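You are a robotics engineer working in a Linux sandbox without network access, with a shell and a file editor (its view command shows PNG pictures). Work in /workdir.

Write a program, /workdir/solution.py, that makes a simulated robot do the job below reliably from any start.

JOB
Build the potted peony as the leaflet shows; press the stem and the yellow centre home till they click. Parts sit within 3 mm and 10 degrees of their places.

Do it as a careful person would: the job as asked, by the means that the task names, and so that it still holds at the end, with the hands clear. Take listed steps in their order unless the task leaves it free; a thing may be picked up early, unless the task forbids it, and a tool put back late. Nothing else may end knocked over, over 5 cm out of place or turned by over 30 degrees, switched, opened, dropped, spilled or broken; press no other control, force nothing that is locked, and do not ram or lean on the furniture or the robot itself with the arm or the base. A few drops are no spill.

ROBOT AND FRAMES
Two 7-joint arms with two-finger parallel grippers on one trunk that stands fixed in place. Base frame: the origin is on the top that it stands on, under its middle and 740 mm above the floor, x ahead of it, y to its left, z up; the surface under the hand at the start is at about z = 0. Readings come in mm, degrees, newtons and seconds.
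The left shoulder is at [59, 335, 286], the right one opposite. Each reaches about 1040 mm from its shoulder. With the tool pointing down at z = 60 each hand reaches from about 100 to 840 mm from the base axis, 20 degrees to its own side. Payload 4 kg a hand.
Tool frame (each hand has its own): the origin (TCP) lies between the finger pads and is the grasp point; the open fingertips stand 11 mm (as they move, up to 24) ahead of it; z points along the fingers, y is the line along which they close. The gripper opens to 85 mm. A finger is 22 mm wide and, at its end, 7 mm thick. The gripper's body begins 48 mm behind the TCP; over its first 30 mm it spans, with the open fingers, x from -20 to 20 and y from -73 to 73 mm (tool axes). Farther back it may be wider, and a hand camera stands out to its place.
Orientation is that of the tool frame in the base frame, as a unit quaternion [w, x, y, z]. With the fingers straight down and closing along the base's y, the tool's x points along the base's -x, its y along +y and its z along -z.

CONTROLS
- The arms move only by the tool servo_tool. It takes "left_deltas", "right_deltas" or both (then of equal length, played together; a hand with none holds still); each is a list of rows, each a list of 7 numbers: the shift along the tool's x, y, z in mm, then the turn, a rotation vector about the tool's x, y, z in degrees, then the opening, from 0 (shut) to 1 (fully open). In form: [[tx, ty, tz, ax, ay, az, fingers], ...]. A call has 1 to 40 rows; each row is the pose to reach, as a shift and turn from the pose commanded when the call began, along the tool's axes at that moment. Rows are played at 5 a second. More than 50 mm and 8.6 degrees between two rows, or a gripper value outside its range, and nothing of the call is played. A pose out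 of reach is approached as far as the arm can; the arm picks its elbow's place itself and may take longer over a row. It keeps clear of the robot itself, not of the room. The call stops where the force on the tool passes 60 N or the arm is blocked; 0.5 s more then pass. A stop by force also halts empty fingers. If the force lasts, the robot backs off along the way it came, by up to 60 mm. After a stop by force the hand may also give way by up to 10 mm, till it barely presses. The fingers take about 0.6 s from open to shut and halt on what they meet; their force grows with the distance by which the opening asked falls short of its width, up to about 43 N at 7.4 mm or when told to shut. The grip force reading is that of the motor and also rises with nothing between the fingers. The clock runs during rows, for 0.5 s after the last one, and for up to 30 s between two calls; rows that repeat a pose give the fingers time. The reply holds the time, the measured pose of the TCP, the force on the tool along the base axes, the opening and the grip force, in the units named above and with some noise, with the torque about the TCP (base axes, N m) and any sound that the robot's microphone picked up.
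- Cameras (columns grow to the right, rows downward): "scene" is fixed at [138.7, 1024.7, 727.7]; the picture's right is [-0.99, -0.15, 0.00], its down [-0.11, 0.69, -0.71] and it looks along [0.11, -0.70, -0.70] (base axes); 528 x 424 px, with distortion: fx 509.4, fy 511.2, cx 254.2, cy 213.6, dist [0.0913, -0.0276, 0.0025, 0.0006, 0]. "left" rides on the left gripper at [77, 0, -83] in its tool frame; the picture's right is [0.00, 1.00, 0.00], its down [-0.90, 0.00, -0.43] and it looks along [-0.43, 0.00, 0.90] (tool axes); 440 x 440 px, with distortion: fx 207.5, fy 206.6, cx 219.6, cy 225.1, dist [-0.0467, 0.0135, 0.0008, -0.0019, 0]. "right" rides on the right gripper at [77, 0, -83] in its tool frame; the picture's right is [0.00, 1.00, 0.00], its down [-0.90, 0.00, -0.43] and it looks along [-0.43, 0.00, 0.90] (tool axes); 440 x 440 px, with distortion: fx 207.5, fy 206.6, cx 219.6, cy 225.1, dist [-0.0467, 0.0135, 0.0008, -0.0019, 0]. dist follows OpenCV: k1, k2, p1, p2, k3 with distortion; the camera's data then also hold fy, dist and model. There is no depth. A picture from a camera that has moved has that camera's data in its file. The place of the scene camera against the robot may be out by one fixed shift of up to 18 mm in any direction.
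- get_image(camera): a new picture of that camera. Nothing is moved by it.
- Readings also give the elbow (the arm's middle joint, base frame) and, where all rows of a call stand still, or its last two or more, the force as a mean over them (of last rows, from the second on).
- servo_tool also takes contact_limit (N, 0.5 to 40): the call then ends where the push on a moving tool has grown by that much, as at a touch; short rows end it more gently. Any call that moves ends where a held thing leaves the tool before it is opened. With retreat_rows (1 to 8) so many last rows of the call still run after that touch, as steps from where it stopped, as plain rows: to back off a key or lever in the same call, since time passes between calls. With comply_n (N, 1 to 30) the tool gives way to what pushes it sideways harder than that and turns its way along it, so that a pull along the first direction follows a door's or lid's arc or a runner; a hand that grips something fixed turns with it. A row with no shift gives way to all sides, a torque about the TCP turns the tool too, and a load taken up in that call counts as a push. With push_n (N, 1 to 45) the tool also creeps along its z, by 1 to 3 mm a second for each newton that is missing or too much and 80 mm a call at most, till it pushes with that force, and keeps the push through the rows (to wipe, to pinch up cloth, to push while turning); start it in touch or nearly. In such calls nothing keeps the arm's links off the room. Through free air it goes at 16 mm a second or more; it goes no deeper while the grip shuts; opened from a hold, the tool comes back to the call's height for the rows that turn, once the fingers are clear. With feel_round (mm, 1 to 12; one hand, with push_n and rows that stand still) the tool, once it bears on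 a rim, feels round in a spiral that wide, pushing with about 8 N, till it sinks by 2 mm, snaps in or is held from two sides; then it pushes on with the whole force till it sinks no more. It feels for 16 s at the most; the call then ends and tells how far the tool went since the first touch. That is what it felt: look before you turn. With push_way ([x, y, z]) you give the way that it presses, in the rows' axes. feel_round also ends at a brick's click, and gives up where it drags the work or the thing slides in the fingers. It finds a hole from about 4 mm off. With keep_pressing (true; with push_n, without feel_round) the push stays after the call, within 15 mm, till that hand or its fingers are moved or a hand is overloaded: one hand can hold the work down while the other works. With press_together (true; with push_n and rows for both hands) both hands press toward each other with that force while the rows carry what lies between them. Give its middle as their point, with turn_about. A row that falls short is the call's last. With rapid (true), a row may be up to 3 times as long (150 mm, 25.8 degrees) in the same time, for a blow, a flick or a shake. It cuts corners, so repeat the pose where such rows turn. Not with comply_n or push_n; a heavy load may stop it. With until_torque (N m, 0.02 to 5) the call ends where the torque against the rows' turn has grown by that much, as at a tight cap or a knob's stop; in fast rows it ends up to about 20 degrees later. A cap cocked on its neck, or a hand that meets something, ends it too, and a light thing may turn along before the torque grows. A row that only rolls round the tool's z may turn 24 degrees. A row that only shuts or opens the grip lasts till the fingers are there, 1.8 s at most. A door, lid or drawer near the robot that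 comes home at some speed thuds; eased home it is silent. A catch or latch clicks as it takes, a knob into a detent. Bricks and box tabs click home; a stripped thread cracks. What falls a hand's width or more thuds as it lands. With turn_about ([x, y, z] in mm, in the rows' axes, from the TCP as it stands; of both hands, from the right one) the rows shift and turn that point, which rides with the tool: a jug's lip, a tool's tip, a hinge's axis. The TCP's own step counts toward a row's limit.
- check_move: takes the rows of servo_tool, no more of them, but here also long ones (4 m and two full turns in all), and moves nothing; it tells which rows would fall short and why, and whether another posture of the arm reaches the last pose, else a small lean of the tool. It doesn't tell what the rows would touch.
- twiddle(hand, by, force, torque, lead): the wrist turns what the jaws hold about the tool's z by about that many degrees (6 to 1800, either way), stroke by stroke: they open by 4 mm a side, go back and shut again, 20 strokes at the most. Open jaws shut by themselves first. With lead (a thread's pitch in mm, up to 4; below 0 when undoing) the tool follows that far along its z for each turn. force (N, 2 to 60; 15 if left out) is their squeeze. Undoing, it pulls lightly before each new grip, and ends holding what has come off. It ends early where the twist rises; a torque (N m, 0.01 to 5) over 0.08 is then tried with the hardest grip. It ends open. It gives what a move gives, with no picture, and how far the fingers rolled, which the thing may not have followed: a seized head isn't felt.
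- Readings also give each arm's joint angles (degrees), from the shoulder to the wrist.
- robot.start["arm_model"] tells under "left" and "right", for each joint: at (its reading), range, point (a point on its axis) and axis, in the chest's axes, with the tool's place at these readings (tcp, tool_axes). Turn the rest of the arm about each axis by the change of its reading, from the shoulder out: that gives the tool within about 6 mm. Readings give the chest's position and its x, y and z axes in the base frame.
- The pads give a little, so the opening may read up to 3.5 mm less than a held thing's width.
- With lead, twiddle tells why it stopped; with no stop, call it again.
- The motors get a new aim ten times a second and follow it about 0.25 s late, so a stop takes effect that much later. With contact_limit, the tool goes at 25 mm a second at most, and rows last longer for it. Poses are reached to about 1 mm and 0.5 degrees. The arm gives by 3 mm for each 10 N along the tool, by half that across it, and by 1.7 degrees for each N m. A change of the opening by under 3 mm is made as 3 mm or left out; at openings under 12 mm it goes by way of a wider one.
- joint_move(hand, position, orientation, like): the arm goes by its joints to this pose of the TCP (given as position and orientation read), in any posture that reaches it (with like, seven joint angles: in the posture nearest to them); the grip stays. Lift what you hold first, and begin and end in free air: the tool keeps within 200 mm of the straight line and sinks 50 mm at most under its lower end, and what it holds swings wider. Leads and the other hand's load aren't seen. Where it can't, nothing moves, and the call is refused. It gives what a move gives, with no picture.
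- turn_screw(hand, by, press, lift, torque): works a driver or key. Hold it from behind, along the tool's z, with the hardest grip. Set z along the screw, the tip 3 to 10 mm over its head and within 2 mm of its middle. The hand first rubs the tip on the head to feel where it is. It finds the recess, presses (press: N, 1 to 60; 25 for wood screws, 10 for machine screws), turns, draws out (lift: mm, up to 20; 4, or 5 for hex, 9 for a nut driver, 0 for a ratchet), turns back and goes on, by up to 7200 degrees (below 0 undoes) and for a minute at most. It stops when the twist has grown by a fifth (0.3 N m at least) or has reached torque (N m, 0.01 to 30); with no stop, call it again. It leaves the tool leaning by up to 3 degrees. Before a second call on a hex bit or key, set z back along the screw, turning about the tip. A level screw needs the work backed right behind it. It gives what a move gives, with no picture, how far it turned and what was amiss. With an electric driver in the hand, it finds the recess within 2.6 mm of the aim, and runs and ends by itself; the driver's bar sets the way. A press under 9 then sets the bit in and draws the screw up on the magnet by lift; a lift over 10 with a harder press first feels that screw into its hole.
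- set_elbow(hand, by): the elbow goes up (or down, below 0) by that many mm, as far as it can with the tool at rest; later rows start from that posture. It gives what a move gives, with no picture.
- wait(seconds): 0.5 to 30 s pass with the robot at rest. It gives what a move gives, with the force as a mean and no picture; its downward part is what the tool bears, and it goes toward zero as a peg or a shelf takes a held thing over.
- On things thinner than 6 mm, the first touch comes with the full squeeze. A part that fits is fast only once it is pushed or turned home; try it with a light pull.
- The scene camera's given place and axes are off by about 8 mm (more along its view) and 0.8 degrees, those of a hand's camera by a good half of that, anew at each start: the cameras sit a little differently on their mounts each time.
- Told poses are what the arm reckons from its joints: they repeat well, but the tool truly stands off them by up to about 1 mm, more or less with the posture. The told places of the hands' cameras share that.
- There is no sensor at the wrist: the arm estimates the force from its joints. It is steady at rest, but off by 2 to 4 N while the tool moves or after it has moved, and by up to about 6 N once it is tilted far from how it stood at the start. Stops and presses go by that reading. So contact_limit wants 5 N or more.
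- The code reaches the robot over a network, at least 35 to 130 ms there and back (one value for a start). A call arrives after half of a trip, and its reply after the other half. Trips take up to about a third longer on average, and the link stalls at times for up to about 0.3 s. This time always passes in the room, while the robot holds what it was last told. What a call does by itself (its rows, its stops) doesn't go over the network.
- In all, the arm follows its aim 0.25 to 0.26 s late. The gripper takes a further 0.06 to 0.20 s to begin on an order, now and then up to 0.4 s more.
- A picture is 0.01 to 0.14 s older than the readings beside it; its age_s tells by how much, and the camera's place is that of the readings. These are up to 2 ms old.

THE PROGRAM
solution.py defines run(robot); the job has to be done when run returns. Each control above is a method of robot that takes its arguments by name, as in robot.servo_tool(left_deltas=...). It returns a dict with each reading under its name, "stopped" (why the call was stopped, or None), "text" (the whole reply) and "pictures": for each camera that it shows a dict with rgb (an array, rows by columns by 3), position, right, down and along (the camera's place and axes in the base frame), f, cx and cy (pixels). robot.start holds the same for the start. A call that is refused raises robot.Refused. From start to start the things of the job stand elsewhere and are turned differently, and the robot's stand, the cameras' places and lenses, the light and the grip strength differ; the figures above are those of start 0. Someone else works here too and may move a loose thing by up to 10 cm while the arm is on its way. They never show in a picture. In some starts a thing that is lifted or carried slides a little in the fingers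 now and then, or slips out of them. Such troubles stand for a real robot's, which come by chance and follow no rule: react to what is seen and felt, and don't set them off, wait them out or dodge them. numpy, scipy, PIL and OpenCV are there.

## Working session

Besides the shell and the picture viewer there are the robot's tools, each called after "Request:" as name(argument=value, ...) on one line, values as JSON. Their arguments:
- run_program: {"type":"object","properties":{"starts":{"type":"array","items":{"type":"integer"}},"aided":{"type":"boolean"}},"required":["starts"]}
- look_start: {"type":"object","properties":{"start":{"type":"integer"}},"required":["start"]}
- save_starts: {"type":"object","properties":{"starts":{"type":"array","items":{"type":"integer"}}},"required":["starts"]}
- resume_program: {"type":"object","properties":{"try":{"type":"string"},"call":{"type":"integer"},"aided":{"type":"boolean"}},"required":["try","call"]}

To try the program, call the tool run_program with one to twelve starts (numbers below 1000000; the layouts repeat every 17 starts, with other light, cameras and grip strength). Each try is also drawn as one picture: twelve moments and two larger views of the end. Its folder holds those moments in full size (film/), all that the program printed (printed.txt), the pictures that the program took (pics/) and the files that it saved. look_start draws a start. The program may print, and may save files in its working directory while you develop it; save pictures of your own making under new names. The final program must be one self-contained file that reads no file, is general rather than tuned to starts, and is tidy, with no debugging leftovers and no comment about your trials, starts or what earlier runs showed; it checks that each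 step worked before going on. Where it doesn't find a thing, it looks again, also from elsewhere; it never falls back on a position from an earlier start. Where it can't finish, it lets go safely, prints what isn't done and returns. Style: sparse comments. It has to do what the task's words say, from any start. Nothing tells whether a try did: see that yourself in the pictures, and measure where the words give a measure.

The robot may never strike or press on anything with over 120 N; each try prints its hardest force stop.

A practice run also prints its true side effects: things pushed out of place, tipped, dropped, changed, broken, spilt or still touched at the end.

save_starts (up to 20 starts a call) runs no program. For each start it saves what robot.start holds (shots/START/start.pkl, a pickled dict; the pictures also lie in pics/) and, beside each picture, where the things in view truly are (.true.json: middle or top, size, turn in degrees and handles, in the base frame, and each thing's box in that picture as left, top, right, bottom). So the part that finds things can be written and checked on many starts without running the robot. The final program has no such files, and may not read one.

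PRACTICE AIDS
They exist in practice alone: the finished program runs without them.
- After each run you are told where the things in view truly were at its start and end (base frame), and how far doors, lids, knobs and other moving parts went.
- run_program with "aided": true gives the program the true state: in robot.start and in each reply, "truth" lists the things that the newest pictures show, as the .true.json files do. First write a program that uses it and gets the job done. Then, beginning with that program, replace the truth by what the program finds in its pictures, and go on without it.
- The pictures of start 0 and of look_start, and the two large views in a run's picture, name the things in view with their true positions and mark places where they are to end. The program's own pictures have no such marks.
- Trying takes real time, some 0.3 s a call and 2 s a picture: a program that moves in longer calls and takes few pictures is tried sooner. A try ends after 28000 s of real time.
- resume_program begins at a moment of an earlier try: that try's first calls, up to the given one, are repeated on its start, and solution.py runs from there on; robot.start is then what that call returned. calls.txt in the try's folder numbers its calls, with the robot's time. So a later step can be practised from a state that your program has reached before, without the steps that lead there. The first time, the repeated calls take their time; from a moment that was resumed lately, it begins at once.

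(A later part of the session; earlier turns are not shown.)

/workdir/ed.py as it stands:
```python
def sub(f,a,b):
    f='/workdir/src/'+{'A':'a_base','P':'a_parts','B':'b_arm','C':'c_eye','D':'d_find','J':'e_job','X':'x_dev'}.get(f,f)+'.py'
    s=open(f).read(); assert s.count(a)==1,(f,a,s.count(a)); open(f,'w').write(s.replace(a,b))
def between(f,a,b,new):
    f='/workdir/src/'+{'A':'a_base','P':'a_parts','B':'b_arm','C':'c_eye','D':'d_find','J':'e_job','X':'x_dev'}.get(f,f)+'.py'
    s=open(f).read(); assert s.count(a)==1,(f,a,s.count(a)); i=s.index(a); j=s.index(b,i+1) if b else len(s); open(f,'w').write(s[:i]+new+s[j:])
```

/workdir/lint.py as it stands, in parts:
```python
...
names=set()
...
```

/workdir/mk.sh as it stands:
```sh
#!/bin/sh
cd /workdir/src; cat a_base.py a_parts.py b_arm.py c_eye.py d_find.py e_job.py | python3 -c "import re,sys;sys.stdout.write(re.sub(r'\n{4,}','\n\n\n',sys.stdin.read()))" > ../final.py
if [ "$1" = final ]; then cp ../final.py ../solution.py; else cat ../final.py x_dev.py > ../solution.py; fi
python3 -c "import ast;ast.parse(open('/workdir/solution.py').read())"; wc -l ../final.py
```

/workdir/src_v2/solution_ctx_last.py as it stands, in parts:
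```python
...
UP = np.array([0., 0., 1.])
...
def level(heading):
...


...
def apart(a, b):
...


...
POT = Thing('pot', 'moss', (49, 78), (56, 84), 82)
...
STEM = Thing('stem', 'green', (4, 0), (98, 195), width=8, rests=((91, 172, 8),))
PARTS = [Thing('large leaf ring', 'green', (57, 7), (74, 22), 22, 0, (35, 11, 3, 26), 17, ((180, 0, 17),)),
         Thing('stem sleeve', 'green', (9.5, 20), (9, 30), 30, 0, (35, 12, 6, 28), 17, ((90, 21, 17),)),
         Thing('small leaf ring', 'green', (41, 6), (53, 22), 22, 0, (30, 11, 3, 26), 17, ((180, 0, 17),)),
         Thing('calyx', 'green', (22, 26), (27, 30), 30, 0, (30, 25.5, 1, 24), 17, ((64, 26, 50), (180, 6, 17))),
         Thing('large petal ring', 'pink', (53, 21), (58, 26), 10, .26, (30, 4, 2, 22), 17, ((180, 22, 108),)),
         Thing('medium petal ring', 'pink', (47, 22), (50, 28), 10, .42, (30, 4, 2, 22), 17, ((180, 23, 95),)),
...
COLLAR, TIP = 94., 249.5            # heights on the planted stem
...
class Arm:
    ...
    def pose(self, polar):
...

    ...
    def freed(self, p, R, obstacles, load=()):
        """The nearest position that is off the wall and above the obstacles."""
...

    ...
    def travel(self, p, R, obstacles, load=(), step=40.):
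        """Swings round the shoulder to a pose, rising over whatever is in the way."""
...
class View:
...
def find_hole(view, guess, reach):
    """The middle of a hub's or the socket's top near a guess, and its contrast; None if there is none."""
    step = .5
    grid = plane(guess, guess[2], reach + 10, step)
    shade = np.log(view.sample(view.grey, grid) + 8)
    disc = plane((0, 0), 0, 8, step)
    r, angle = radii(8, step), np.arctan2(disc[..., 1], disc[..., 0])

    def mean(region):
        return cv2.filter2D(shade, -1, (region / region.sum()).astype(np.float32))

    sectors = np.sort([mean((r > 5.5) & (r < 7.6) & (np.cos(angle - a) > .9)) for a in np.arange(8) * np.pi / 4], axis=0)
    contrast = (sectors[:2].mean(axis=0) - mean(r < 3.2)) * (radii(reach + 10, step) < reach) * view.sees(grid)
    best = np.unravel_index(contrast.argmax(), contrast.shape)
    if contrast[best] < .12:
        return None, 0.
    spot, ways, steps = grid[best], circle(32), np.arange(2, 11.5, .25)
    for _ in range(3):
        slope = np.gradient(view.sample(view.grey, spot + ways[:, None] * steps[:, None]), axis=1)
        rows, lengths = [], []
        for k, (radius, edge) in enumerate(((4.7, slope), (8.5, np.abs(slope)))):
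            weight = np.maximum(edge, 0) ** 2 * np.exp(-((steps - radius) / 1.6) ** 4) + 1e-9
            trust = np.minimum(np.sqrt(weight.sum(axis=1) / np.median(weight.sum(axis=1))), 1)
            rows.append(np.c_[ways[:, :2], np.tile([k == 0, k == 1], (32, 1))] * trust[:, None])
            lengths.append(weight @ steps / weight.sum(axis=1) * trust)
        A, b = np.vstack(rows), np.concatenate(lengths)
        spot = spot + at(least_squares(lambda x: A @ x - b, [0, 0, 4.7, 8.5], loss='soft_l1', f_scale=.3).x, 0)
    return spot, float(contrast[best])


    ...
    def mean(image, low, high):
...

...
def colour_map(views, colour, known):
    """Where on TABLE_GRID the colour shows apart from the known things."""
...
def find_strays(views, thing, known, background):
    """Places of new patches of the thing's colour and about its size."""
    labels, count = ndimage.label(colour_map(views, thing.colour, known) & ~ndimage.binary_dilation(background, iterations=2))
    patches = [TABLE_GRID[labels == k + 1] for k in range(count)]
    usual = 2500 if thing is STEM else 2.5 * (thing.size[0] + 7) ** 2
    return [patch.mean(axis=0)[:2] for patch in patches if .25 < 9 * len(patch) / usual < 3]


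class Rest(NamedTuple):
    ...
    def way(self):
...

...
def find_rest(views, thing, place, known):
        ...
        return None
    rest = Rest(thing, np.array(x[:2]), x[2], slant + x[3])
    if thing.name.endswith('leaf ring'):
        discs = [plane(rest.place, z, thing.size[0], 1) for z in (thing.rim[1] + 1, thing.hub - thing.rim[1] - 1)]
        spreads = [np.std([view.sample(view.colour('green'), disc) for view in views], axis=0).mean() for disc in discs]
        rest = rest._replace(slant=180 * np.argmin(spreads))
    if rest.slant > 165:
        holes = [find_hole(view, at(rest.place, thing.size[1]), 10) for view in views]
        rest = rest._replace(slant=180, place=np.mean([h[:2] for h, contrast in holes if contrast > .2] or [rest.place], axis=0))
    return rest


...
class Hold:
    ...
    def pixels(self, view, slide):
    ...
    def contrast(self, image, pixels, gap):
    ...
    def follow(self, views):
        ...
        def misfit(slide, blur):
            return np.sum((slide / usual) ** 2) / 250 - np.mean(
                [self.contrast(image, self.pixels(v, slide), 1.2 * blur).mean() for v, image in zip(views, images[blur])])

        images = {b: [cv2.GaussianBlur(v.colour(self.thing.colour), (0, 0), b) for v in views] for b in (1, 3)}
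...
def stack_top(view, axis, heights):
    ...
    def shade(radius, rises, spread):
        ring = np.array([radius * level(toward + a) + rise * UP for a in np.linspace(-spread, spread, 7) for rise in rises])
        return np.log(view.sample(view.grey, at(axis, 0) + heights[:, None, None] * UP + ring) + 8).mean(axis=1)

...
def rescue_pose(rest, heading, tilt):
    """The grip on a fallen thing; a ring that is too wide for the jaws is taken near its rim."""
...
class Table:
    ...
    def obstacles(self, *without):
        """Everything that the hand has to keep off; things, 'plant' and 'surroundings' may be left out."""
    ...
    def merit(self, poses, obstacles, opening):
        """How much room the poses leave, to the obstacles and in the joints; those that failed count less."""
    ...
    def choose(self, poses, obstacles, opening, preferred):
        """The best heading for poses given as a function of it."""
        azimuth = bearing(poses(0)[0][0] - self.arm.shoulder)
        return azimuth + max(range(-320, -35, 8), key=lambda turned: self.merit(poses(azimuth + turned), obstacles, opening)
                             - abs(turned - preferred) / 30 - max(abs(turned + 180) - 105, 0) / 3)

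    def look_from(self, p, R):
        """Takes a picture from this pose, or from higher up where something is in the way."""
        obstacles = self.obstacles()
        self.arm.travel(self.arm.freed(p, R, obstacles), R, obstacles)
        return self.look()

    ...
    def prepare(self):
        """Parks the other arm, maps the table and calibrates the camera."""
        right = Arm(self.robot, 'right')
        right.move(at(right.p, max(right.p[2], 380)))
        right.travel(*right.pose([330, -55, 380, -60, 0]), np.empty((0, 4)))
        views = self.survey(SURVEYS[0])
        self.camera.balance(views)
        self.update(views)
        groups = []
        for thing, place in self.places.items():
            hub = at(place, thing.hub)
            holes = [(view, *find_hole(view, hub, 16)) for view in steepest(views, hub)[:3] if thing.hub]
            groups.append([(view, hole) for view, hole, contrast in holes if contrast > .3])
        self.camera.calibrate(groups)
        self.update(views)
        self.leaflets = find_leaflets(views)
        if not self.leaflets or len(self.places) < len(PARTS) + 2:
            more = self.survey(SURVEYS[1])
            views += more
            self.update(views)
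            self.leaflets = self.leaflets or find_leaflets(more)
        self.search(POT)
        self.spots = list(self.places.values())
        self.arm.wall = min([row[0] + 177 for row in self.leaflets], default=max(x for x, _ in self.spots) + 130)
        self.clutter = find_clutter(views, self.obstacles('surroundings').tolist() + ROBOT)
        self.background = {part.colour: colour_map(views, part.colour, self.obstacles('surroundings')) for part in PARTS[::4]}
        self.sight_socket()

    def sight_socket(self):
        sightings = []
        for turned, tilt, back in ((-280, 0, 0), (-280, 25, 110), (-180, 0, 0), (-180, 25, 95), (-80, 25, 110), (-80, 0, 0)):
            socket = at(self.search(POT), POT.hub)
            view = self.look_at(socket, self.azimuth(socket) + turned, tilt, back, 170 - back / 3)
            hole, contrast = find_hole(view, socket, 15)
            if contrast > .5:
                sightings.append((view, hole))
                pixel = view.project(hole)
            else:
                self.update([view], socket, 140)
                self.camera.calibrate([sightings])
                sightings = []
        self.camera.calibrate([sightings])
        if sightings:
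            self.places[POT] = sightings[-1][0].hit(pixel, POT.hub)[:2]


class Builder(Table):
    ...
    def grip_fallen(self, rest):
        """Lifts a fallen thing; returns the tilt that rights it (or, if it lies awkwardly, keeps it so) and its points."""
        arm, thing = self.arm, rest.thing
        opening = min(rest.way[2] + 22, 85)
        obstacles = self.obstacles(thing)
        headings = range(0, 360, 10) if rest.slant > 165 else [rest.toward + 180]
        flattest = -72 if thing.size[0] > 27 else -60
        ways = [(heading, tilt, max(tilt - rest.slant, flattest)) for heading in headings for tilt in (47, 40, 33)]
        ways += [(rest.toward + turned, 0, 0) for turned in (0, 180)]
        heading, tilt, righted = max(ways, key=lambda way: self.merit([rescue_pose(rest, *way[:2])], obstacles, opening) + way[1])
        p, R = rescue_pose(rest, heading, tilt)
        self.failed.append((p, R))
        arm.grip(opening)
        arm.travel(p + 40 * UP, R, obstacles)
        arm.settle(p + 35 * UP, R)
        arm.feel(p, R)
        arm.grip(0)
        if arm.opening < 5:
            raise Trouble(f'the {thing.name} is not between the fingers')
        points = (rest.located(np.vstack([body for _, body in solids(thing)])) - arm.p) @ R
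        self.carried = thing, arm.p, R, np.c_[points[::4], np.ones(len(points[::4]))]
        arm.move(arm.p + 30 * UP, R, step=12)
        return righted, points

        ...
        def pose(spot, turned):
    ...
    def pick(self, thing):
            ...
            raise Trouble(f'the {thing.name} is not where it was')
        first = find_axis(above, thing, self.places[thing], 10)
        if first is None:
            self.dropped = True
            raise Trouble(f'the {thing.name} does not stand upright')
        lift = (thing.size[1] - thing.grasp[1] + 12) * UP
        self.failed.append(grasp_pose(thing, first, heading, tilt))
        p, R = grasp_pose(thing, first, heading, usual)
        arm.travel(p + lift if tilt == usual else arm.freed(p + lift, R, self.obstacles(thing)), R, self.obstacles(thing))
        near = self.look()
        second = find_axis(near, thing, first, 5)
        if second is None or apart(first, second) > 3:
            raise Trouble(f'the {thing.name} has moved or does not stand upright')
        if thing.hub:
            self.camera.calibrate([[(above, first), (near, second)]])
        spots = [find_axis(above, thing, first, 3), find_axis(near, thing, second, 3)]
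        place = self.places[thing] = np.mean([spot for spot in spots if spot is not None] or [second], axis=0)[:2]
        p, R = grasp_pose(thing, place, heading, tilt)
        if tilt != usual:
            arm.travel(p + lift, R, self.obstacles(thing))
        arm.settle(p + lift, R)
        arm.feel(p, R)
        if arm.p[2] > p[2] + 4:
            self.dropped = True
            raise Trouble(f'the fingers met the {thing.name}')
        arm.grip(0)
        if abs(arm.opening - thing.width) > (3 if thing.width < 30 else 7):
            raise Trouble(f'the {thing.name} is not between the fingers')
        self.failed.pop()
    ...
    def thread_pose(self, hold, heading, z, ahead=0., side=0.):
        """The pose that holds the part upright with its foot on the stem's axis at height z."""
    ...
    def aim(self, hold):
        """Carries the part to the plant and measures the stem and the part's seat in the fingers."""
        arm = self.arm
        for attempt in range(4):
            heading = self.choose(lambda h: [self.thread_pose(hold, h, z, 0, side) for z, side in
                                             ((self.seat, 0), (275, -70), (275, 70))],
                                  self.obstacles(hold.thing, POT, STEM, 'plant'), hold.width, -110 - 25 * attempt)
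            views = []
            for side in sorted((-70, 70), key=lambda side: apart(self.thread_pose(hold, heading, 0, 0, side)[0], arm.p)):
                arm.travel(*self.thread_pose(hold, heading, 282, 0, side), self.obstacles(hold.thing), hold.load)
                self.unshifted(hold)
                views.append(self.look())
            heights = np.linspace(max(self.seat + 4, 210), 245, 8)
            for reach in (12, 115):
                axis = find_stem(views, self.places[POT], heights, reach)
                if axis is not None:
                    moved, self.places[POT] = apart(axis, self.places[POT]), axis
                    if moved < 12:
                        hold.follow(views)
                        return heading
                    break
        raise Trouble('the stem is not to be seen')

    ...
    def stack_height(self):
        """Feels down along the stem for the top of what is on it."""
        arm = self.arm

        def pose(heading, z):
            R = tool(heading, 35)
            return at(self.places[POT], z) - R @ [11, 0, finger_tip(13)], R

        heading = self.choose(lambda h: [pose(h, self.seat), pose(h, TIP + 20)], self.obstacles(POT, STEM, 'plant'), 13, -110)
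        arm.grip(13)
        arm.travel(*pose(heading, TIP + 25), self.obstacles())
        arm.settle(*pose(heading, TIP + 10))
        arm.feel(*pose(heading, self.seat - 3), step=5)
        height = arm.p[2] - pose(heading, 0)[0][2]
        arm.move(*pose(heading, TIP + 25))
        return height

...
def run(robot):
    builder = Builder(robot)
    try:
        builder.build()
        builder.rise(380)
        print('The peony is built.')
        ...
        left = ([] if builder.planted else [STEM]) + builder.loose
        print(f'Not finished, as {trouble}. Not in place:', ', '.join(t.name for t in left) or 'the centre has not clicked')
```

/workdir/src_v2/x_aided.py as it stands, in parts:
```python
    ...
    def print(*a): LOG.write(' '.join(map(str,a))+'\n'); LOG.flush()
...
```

```bash
cd /workdir; cat > wrap.py <<'EOF'
from ed import *
sub('D', "    sectors = np.sort([mean((r > 5.5) & (r < 7.6) & (np.cos(angle - a) > .9)) for a in np.arange(8) * np.pi / 4], axis=0)\n",
 "    face = (r > 5.5) & (r < 7.6)\n    sectors = np.sort([mean(face & (np.cos(angle - a) > .9)) for a in np.arange(8) * np.pi / 4], axis=0)\n")
sub('D', "    labels, count = ndimage.label(colour_map(views, thing.colour, known) & ~ndimage.binary_dilation(background, iterations=2))\n",
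 "    new = colour_map(views, thing.colour, known) & ~ndimage.binary_dilation(background, iterations=2)\n    labels, count = ndimage.label(new)\n")
sub('D', "        rest = rest._replace(slant=180, place=np.mean([h[:2] for h, contrast in holes if contrast > .2] or [rest.place], axis=0))\n",
 "        places = [hole[:2] for hole, contrast in holes if contrast > .2] or [rest.place]\n        rest = rest._replace(slant=180, place=np.mean(places, axis=0))\n")
sub('D', """            return np.sum((slide / usual) ** 2) / 250 - np.mean(
                [self.contrast(image, self.pixels(v, slide), 1.2 * blur).mean() for v, image in zip(views, images[blur])])
""", """            fits = [self.contrast(image, self.pixels(v, slide), 1.2 * blur) for v, image in zip(views, images[blur])]
            return np.sum((slide / usual) ** 2) / 250 - np.mean([fit.mean() for fit in fits])
""")
sub('D', "        ring = np.array([radius * level(toward + a) + rise * UP for a in np.linspace(-spread, spread, 7) for rise in rises])\n",
 "        angles = toward + np.linspace(-spread, spread, 7)\n        ring = np.array([radius * level(angle) + rise * UP for angle in angles for rise in rises])\n")
between('J', "        return azimuth + max(range(-320, -35, 8)", "    def look_from", """
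        def worth(turned):
            return (self.merit(poses(azimuth + turned), obstacles, opening)
                    - abs(turned - preferred) / 30 - max(abs(turned + 180) - 105, 0) / 3)

        return azimuth + max(range(-320, -35, 8), key=worth)

""")
sub('J', "        self.background = {part.colour: colour_map(views, part.colour, self.obstacles('surroundings')) for part in PARTS[::4]}\n",
 "        known = self.obstacles('surroundings')\n        self.background = {colour: colour_map(views, colour, known) for colour in ('green', 'pink', 'yellow')}\n")
sub('J', "        for turned, tilt, back in ((-280, 0, 0), (-280, 25, 110), (-180, 0, 0), (-180, 25, 95), (-80, 25, 110), (-80, 0, 0)):\n",
 "        for turned, tilt, back in ((-280, 0, 0), (-280, 25, 110), (-180, 0, 0),\n                                   (-180, 25, 95), (-80, 25, 110), (-80, 0, 0)):\n")
sub('J', '"""Lifts a fallen thing; returns the tilt that rights it (or, if it lies awkwardly, keeps it so) and its points."""',
 '"""Lifts a fallen thing; returns the tilt that rights it (0 if it lies awkwardly) and its points."""')
sub('J', "        heading, tilt, righted = max(ways, key=lambda way: self.merit([rescue_pose(rest, *way[:2])], obstacles, opening) + way[1])\n",
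 "        heading, tilt, righted = max(\n            ways, key=lambda way: self.merit([rescue_pose(rest, *way[:2])], obstacles, opening) + way[1])\n")
sub('J', "        arm.travel(p + lift if tilt == usual else arm.freed(p + lift, R, self.obstacles(thing)), R, self.obstacles(thing))\n",
 "        obstacles = self.obstacles(thing)\n        arm.travel(p + lift if tilt == usual else arm.freed(p + lift, R, obstacles), R, obstacles)\n")
sub('J', "            arm.travel(p + lift, R, self.obstacles(thing))\n", "            arm.travel(p + lift, R, obstacles)\n")
sub('J', "            for side in sorted((-70, 70), key=lambda side: apart(self.thread_pose(hold, heading, 0, 0, side)[0], arm.p)):\n",
 "            for side in sorted((-70, 70), key=lambda s: apart(self.thread_pose(hold, heading, 0, 0, s)[0], arm.p)):\n")
sub('J', "        heading = self.choose(lambda h: [pose(h, self.seat), pose(h, TIP + 20)], self.obstacles(POT, STEM, 'plant'), 13, -110)\n",
 "        around = self.obstacles(POT, STEM, 'plant')\n        heading = self.choose(lambda h: [pose(h, self.seat), pose(h, TIP + 20)], around, 13, -110)\n")
sub('J', "        print(f'Not finished, as {trouble}. Not in place:', ', '.join(t.name for t in left) or 'the centre has not clicked')",
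 "        undone = ', '.join(thing.name for thing in left) or 'the click of the yellow centre'\n        print(f'Not finished, as {trouble}. Still missing: {undone}.')")
EOF
python3 wrap.py && ./mk.sh final && python3 lint.py; diff src_v2/solution_ctx_last.py solution.py
```

```text
1515 ../final.py
once: []
undefined: {'trouble', 'refusal'}
[]
527c527,528
<     sectors = np.sort([mean((r > 5.5) & (r < 7.6) & (np.cos(angle - a) > .9)) for a in np.arange(8) * np.pi / 4], axis=0)
---
>     face = (r > 5.5) & (r < 7.6)
>     sectors = np.sort([mean(face & (np.cos(angle - a) > .9)) for a in np.arange(8) * np.pi / 4], axis=0)
733c734,735
<     labels, count = ndimage.label(colour_map(views, thing.colour, known) & ~ndimage.binary_dilation(background, iterations=2))
---
>     new = colour_map(views, thing.colour, known) & ~ndimage.binary_dilation(background, iterations=2)
>     labels, count = ndimage.label(new)
808c810,811
<         rest = rest._replace(slant=180, place=np.mean([h[:2] for h, contrast in holes if contrast > .2] or [rest.place], axis=0))
---
>         places = [hole[:2] for hole, contrast in holes if contrast > .2] or [rest.place]
>         rest = rest._replace(slant=180, place=np.mean(places, axis=0))
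885,886c888,889
<             return np.sum((slide / usual) ** 2) / 250 - np.mean(
<                 [self.contrast(image, self.pixels(v, slide), 1.2 * blur).mean() for v, image in zip(views, images[blur])])
---
>             fits = [self.contrast(image, self.pixels(v, slide), 1.2 * blur) for v, image in zip(views, images[blur])]
>             return np.sum((slide / usual) ** 2) / 250 - np.mean([fit.mean() for fit in fits])
923c926,927
<         ring = np.array([radius * level(toward + a) + rise * UP for a in np.linspace(-spread, spread, 7) for rise in rises])
---
>         angles = toward + np.linspace(-spread, spread, 7)
>         ring = np.array([radius * level(angle) + rise * UP for angle in angles for rise in rises])
1003,1004c1007,1012
<         return azimuth + max(range(-320, -35, 8), key=lambda turned: self.merit(poses(azimuth + turned), obstacles, opening)
<                              - abs(turned - preferred) / 30 - max(abs(turned + 180) - 105, 0) / 3)
---
> 
>         def worth(turned):
>             return (self.merit(poses(azimuth + turned), obstacles, opening)
>                     - abs(turned - preferred) / 30 - max(abs(turned + 180) - 105, 0) / 3)
> 
>         return azimuth + max(range(-320, -35, 8), key=worth)
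1100c1108,1109
<         self.background = {part.colour: colour_map(views, part.colour, self.obstacles('surroundings')) for part in PARTS[::4]}
---
>         known = self.obstacles('surroundings')
>         self.background = {colour: colour_map(views, colour, known) for colour in ('green', 'pink', 'yellow')}
1105c1114,1115
<         for turned, tilt, back in ((-280, 0, 0), (-280, 25, 110), (-180, 0, 0), (-180, 25, 95), (-80, 25, 110), (-80, 0, 0)):
---
>         for turned, tilt, back in ((-280, 0, 0), (-280, 25, 110), (-180, 0, 0),
>                                    (-180, 25, 95), (-80, 25, 110), (-80, 0, 0)):
1167c1177
<         """Lifts a fallen thing; returns the tilt that rights it (or, if it lies awkwardly, keeps it so) and its points."""
---
>         """Lifts a fallen thing; returns the tilt that rights it (0 if it lies awkwardly) and its points."""
1175c1185,1186
<         heading, tilt, righted = max(ways, key=lambda way: self.merit([rescue_pose(rest, *way[:2])], obstacles, opening) + way[1])
---
>         heading, tilt, righted = max(
>             ways, key=lambda way: self.merit([rescue_pose(rest, *way[:2])], obstacles, opening) + way[1])
1341c1352,1353
<         arm.travel(p + lift if tilt == usual else arm.freed(p + lift, R, self.obstacles(thing)), R, self.obstacles(thing))
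---
>         obstacles = self.obstacles(thing)
>         arm.travel(p + lift if tilt == usual else arm.freed(p + lift, R, obstacles), R, obstacles)
1352c1364
<             arm.travel(p + lift, R, self.obstacles(thing))
---
>             arm.travel(p + lift, R, obstacles)
1381c1393
<             for side in sorted((-70, 70), key=lambda side: apart(self.thread_pose(hold, heading, 0, 0, side)[0], arm.p)):
---
>             for side in sorted((-70, 70), key=lambda s: apart(self.thread_pose(hold, heading, 0, 0, s)[0], arm.p)):
1434c1446,1447
<         heading = self.choose(lambda h: [pose(h, self.seat), pose(h, TIP + 20)], self.obstacles(POT, STEM, 'plant'), 13, -110)
---
>         around = self.obstacles(POT, STEM, 'plant')
>         heading = self.choose(lambda h: [pose(h, self.seat), pose(h, TIP + 20)], around, 13, -110)
1501c1514,1515
<         print(f'Not finished, as {trouble}. Not in place:', ', '.join(t.name for t in left) or 'the centre has not clicked')
---
>         undone = ', '.join(thing.name for thing in left) or 'the click of the yellow centre'
>         print(f'Not finished, as {trouble}. Still missing: {undone}.')
```

Request:
run_program(starts=[100,101,102,103,104,105])

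```text
start 100: the program ran to its end; ended at 436 s after 358 calls; force stops 0; side effects: none; picture: runs/033_start100/film.png
truly, at the start (base frame, mm): mossy clay pot middle [263.0, 247.0, 41.0], turned 89.0 degrees; large leaf ring middle [439.0, 416.0, 11.0], turned 179.0 degrees; green stem sleeve middle [416.0, 307.0, 15.0], turned 7.0 degrees; small leaf ring middle [254.0, -3.0, 11.0], turned 21.0 degrees; green calyx middle [155.0, 358.0, 15.0], turned -13.0 degrees; large petal ring middle [380.0, -164.0, 13.0], turned 73.0 degrees; medium petal ring middle [443.0, -12.0, 14.0], turned 160.0 degrees; small petal ring middle [283.0, 380.0, 14.0], turned 67.0 degrees; tiny petal ring middle [127.0, 163.0, 12.0], turned 163.0 degrees; flower stem middle [427.0, 195.0, 104.0], turned -106.0 degrees; yellow flower centre middle [395.0, 116.0, 13.0], turned 67.0 degrees; drilled block middle [427.0, 195.0, 17.0], turned -106.0 degrees; peony leaflet middle [644.0, 170.0, 133.0], turned -90.0 degrees
truly, at the end (base frame, mm): mossy clay pot middle [263.0, 247.0, 41.0], turned 89.0 degrees; large leaf ring middle [263.0, 247.0, 105.0], turned -177.0 degrees; small leaf ring middle [264.0, 251.0, 157.0], turned 69.0 degrees; large petal ring middle [262.0, 249.0, 211.0], turned 113.0 degrees; medium petal ring middle [263.0, 247.0, 222.0], turned -101.0 degrees; small petal ring middle [263.0, 247.0, 232.0], turned 68.0 degrees; tiny petal ring middle [263.0, 246.0, 240.0], turned -79.0 degrees; yellow flower centre middle [263.0, 247.0, 253.0], turned -162.0 degrees; wreath ring middle [385.0, -591.0, 13.0], turned -90.0 degrees; drilled block middle [428.0, 195.0, 17.0], turned -106.0 degrees; pine cone middle [272.0, -373.0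, 30.0], turned -53.0 degrees; cream rose middle [350.0, -373.0, 26.0], turned 21.0 degrees
The peony is built.

start 101: the program ran to its end; ended at 460 s after 345 calls; force stops 0; side effects: none; picture: runs/033_start101/film.png
truly, at the start (base frame, mm): mossy clay pot middle [404.0, 399.0, 41.0], turned 159.0 degrees; large leaf ring middle [380.0, 663.0, 11.0], turned -108.0 degrees; green stem sleeve middle [367.0, 521.0, 15.0], turned -164.0 degrees; small leaf ring middle [150.0, 197.0, 11.0], turned 12.0 degrees; green calyx middle [45.0, 563.0, 15.0], turned -26.0 degrees; large petal ring middle [423.0, 241.0, 13.0], turned -179.0 degrees; medium petal ring middle [196.0, 335.0, 14.0], turned -14.0 degrees; small petal ring middle [134.0, 704.0, 14.0], turned 131.0 degrees; tiny petal ring middle [240.0, 631.0, 12.0], turned -176.0 degrees; flower stem middle [216.0, 477.0, 104.0], turned -71.0 degrees; yellow flower centre middle [289.0, 451.0, 13.0], turned -62.0 degrees; red berry cluster middle [378.0, -47.0, 26.0], turned 58.0 degrees; teal succulent middle [300.0, -47.0, 25.0], turned -16.0 degrees; teal succulent middle [378.0, -123.0, 25.0], turned 95.0 degrees; cream rose middle [300.0, -123.0, 26.0], turned 21.0 degrees; teal succulent middle [222.0, -47.0, 25.0], turned -90.0 degrees
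truly, at the end (base frame, mm): mossy clay pot middle [405.0, 399.0, 41.0], turned 159.0 degrees; large leaf ring middle [405.0, 399.0, 105.0], turned 177.0 degrees; green stem sleeve middle [405.0, 398.0, 131.0], turned -176.0 degrees; small leaf ring middle [404.0, 402.0, 157.0], turned 100.0 degrees; green calyx middle [405.0, 398.0, 183.0], turned -101.0 degrees; large petal ring middle [407.0, 398.0, 211.0], turned -10.0 degrees; medium petal ring middle [405.0, 398.0, 222.0], turned 102.0 degrees; small petal ring middle [404.0, 399.0, 232.0], turned 73.0 degrees; tiny petal ring middle [404.0, 399.0, 240.0], turned 143.0 degrees; yellow flower centre middle [405.0, 399.0, 253.0], turned -111.0 degrees; peony leaflet middle [598.0, 403.0, 133.0], turned -90.0 degrees; drilled board middle [300.0, -595.0, 9.0], turned -90.0 degrees; drilled block middle [216.0, 477.0, 17.0], turned -71.0 degrees; square post middle [264.0, -832.0, 11.0], turned -90.0 degrees
The peony is built.

start 102: the program ran to its end; ended at 534 s after 400 calls; force stops 0; side effects: none; picture: runs/033_start102/film.png
truly, at the start (base frame, mm): mossy clay pot middle [349.0, 380.0, 41.0], turned -93.0 degrees; large leaf ring middle [403.0, 634.0, 11.0], turned -87.0 degrees; green stem sleeve middle [224.0, 341.0, 15.0], turned 153.0 degrees; small leaf ring middle [197.0, 136.0, 11.0], turned 89.0 degrees; green calyx middle [161.0, 355.0, 15.0], turned 33.0 degrees; large petal ring middle [565.0, 92.0, 13.0], turned 142.0 degrees; medium petal ring middle [378.0, 214.0, 14.0], turned -3.0 degrees; small petal ring middle [90.0, 595.0, 14.0], turned -110.0 degrees; tiny petal ring middle [177.0, 454.0, 12.0], turned -169.0 degrees; flower stem middle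 [417.0, 503.0, 104.0], turned -103.0 degrees; yellow flower centre middle [250.0, 263.0, 13.0], turned 38.0 degrees; drilled block middle [417.0, 503.0, 17.0], turned -103.0 degrees; teal succulent middle [350.0, -97.0, 25.0], turned -16.0 degrees; red berry cluster middle [428.0, -97.0, 26.0], turned 58.0 degrees; teal succulent middle [272.0, -97.0, 25.0], turned -90.0 degrees; peony leaflet middle [613.0, 424.0, 133.0], turned -91.0 degrees
truly, at the end (base frame, mm): mossy clay pot middle [349.0, 380.0, 41.0], turned -93.0 degrees; large leaf ring middle [349.0, 381.0, 105.0], turned -172.0 degrees; small leaf ring middle [346.0, 380.0, 157.0], turned -170.0 degrees; green calyx middle [349.0, 381.0, 183.0], turned 60.0 degrees; large petal ring middle [349.0, 383.0, 211.0], turned 103.0 degrees; medium petal ring middle [349.0, 381.0, 222.0], turned 105.0 degrees; small petal ring middle [349.0, 381.0, 232.0], turned -179.0 degrees; tiny petal ring middle [349.0, 380.0, 240.0], turned 166.0 degrees; yellow flower centre middle [349.0, 380.0, 253.0], turned 179.0 degrees; drilled board middle [350.0, -645.0, 9.0], turned -90.0 degrees; drilled block middle [417.0, 503.0, 17.0], turned -103.0 degrees; peony leaflet middle [613.0, 424.0, 133.0], turned -91.0 degrees; wreath ring middle [385.0, -391.0, 13.0], turned -90.0 degrees
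Again: the small leaf ring is not between the fingers
Again: the small leaf ring is not where it was
The peony is built.

start 103: the program ran to its end; ended at 449 s after 356 calls; force stops 0; side effects: none; picture: runs/033_start103/film.png
truly, at the start (base frame, mm): mossy clay pot middle [342.0, 220.0, 41.0], turned -91.0 degrees; large leaf ring middle [486.0, 529.0, 11.0], turned 82.0 degrees; green stem sleeve middle [460.0, 226.0, 15.0], turned 14.0 degrees; small leaf ring middle [227.0, -122.0, 11.0], turned -103.0 degrees; green calyx middle [434.0, 394.0, 15.0], turned -175.0 degrees; large petal ring middle [395.0, -60.0, 13.0], turned 109.0 degrees; medium petal ring middle [223.0, 22.0, 14.0], turned 160.0 degrees; small petal ring middle [323.0, 466.0, 14.0], turned -84.0 degrees; tiny petal ring middle [95.0, 180.0, 12.0], turned 117.0 degrees; flower stem middle [309.0, 369.0, 104.0], turned -81.0 degrees; yellow flower centre middle [435.0, 295.0, 13.0], turned -74.0 degrees; drilled block middle [309.0, 369.0, 17.0], turned -81.0 degrees; peony leaflet middle [594.0, 220.0, 133.0], turned -90.0 degrees; red berry cluster middle [378.0, -247.0, 26.0], turned 58.0 degrees; teal succulent middle [300.0, -247.0, 25.0], turned -16.0 degrees; teal succulent middle [222.0, -247.0, 25.0], turned -90.0 degrees
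truly, at the end (base frame, mm): mossy clay pot middle [342.0, 220.0, 41.0], turned -90.0 degrees; large leaf ring middle [343.0, 220.0, 105.0], turned -141.0 degrees; green stem sleeve middle [343.0, 220.0, 131.0], turned 169.0 degrees; small leaf ring middle [344.0, 217.0, 157.0], turned -63.0 degrees; green calyx middle [342.0, 220.0, 183.0], turned 138.0 degrees; large petal ring middle [340.0, 221.0, 211.0], turned 169.0 degrees; medium petal ring middle [342.0, 220.0, 222.0], turned -152.0 degrees; small petal ring middle [343.0, 220.0, 232.0], turned -66.0 degrees; tiny petal ring middle [341.0, 219.0, 240.0], turned -161.0 degrees; yellow flower centre middle [342.0, 220.0, 253.0], turned -122.0 degrees; wreath ring middle [335.0, -541.0, 13.0], turned -90.0 degrees; peony leaflet middle [594.0, 220.0, 133.0], turned -90.0 degrees; drilled block middle [309.0, 369.0, 17.0], turned -81.0 degrees; drilled board middle [300.0, -795.0, 9.0], turned -90.0 degrees; pine cone middle [222.0, -323.0, 30.0], turned -53.0 degrees; cream rose middle [300.0, -323.0, 26.0], turned 21.0 degrees
Again: the stem sleeve is not between the fingers
Again: the stem sleeve is not where it was
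The peony is built.

start 104: the program ran to its end; ended at 439 s after 343 calls; force stops 0; side effects: none; picture: runs/033_start104/film.png
truly, at the start (base frame, mm): mossy clay pot middle [345.0, 384.0, 41.0], turned -97.0 degrees; large leaf ring middle [322.0, 660.0, 11.0], turned 90.0 degrees; green stem sleeve middle [584.0, 110.0, 15.0], turned -154.0 degrees; small leaf ring middle [255.0, 25.0, 11.0], turned 119.0 degrees; green calyx middle [256.0, 278.0, 15.0], turned -12.0 degrees; large petal ring middle [466.0, 242.0, 13.0], turned 1.0 degrees; medium petal ring middle [477.0, 369.0, 14.0], turned 4.0 degrees; small petal ring middle [159.0, 432.0, 14.0], turned 91.0 degrees; tiny petal ring middle [157.0, 569.0, 12.0], turned -50.0 degrees; flower stem middle [268.0, 521.0, 104.0], turned -106.0 degrees; yellow flower centre middle [131.0, 238.0, 13.0], turned -87.0 degrees; teal succulent middle [350.0, -97.0, 25.0], turned -16.0 degrees; red berry cluster middle [428.0, -97.0, 26.0], turned 58.0 degrees; teal succulent middle [272.0, -97.0, 25.0], turned -90.0 degrees; cream rose middle [350.0, -173.0, 26.0], turned 21.0 degrees; drilled board middle [350.0, -135.0, 9.0], turned -90.0 degrees
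truly, at the end (base frame, mm): mossy clay pot middle [345.0, 384.0, 41.0], turned -97.0 degrees; large leaf ring middle [345.0, 384.0, 105.0], turned 161.0 degrees; small leaf ring middle [342.0, 384.0, 157.0], turned -180.0 degrees; large petal ring middle [344.0, 385.0, 211.0], turned 165.0 degrees; medium petal ring middle [345.0, 384.0, 222.0], turned 12.0 degrees; small petal ring middle [345.0, 383.0, 232.0], turned 101.0 degrees; tiny petal ring middle [345.0, 382.0, 240.0], turned -95.0 degrees; yellow flower centre middle [345.0, 384.0, 253.0], turned 42.0 degrees; drilled board middle [350.0, -645.0, 9.0], turned -90.0 degrees; drilled block middle [268.0, 521.0, 17.0], turned -106.0 degrees; peony leaflet middle [644.0, 370.0, 133.0], turned -90.0 degrees; wreath ring middle [385.0, -391.0, 13.0], turned -90.0 degrees
The peony is built.

start 105: the program ran to its end; ended at 594 s after 449 calls; force stops 0; side effects: none; picture: runs/033_start105/film.png
truly, at the start (base frame, mm): mossy clay pot middle [330.0, 380.0, 41.0], turned -92.0 degrees; large leaf ring middle [421.0, 630.0, 11.0], turned -89.0 degrees; green stem sleeve middle [479.0, 343.0, 15.0], turned 44.0 degrees; small leaf ring middle [158.0, 90.0, 11.0], turned 114.0 degrees; green calyx middle [299.0, 621.0, 15.0], turned -33.0 degrees; large petal ring middle [504.0, 48.0, 13.0], turned -11.0 degrees; medium petal ring middle [377.0, 214.0, 14.0], turned 59.0 degrees; small petal ring middle [210.0, 463.0, 14.0], turned 102.0 degrees; tiny petal ring middle [209.0, 346.0, 12.0], turned 59.0 degrees; flower stem middle [382.0, 491.0, 104.0], turned -112.0 degrees; yellow flower centre middle [119.0, 272.0, 13.0], turned -15.0 degrees; teal succulent middle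 [350.0, -97.0, 25.0], turned -16.0 degrees; red berry cluster middle [428.0, -97.0, 26.0], turned 58.0 degrees; teal succulent middle [272.0, -97.0, 25.0], turned -90.0 degrees; drilled block middle [382.0, 491.0, 17.0], turned -112.0 degrees; cream rose middle [350.0, -173.0, 26.0], turned 21.0 degrees
truly, at the end (base frame, mm): mossy clay pot middle [330.0, 380.0, 41.0], turned -92.0 degrees; large leaf ring middle [331.0, 381.0, 105.0], turned 52.0 degrees; green stem sleeve middle [330.0, 381.0, 131.0], turned -166.0 degrees; small leaf ring middle [327.0, 379.0, 157.0], turned -159.0 degrees; green calyx middle [330.0, 381.0, 183.0], turned -82.0 degrees; large petal ring middle [329.0, 380.0, 211.0], turned -135.0 degrees; medium petal ring middle [330.0, 381.0, 222.0], turned 113.0 degrees; small petal ring middle [330.0, 381.0, 232.0], turned 76.0 degrees; tiny petal ring middle [330.0, 379.0, 240.0], turned -121.0 degrees; yellow flower centre middle [330.0, 380.0, 253.0], turned 104.0 degrees; drilled block middle [382.0, 491.0, 17.0], turned -112.0 degrees; drilled board middle [350.0, -645.0, 9.0], turned -90.0 degrees; peony leaflet middle [632.0, 409.0, 133.0], turned -90.0 degrees; wreath ring middle [385.0, -391.0, 13.0], turned -90.0 degrees
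Again: the stem sleeve is not where it was
The peony is built.
```

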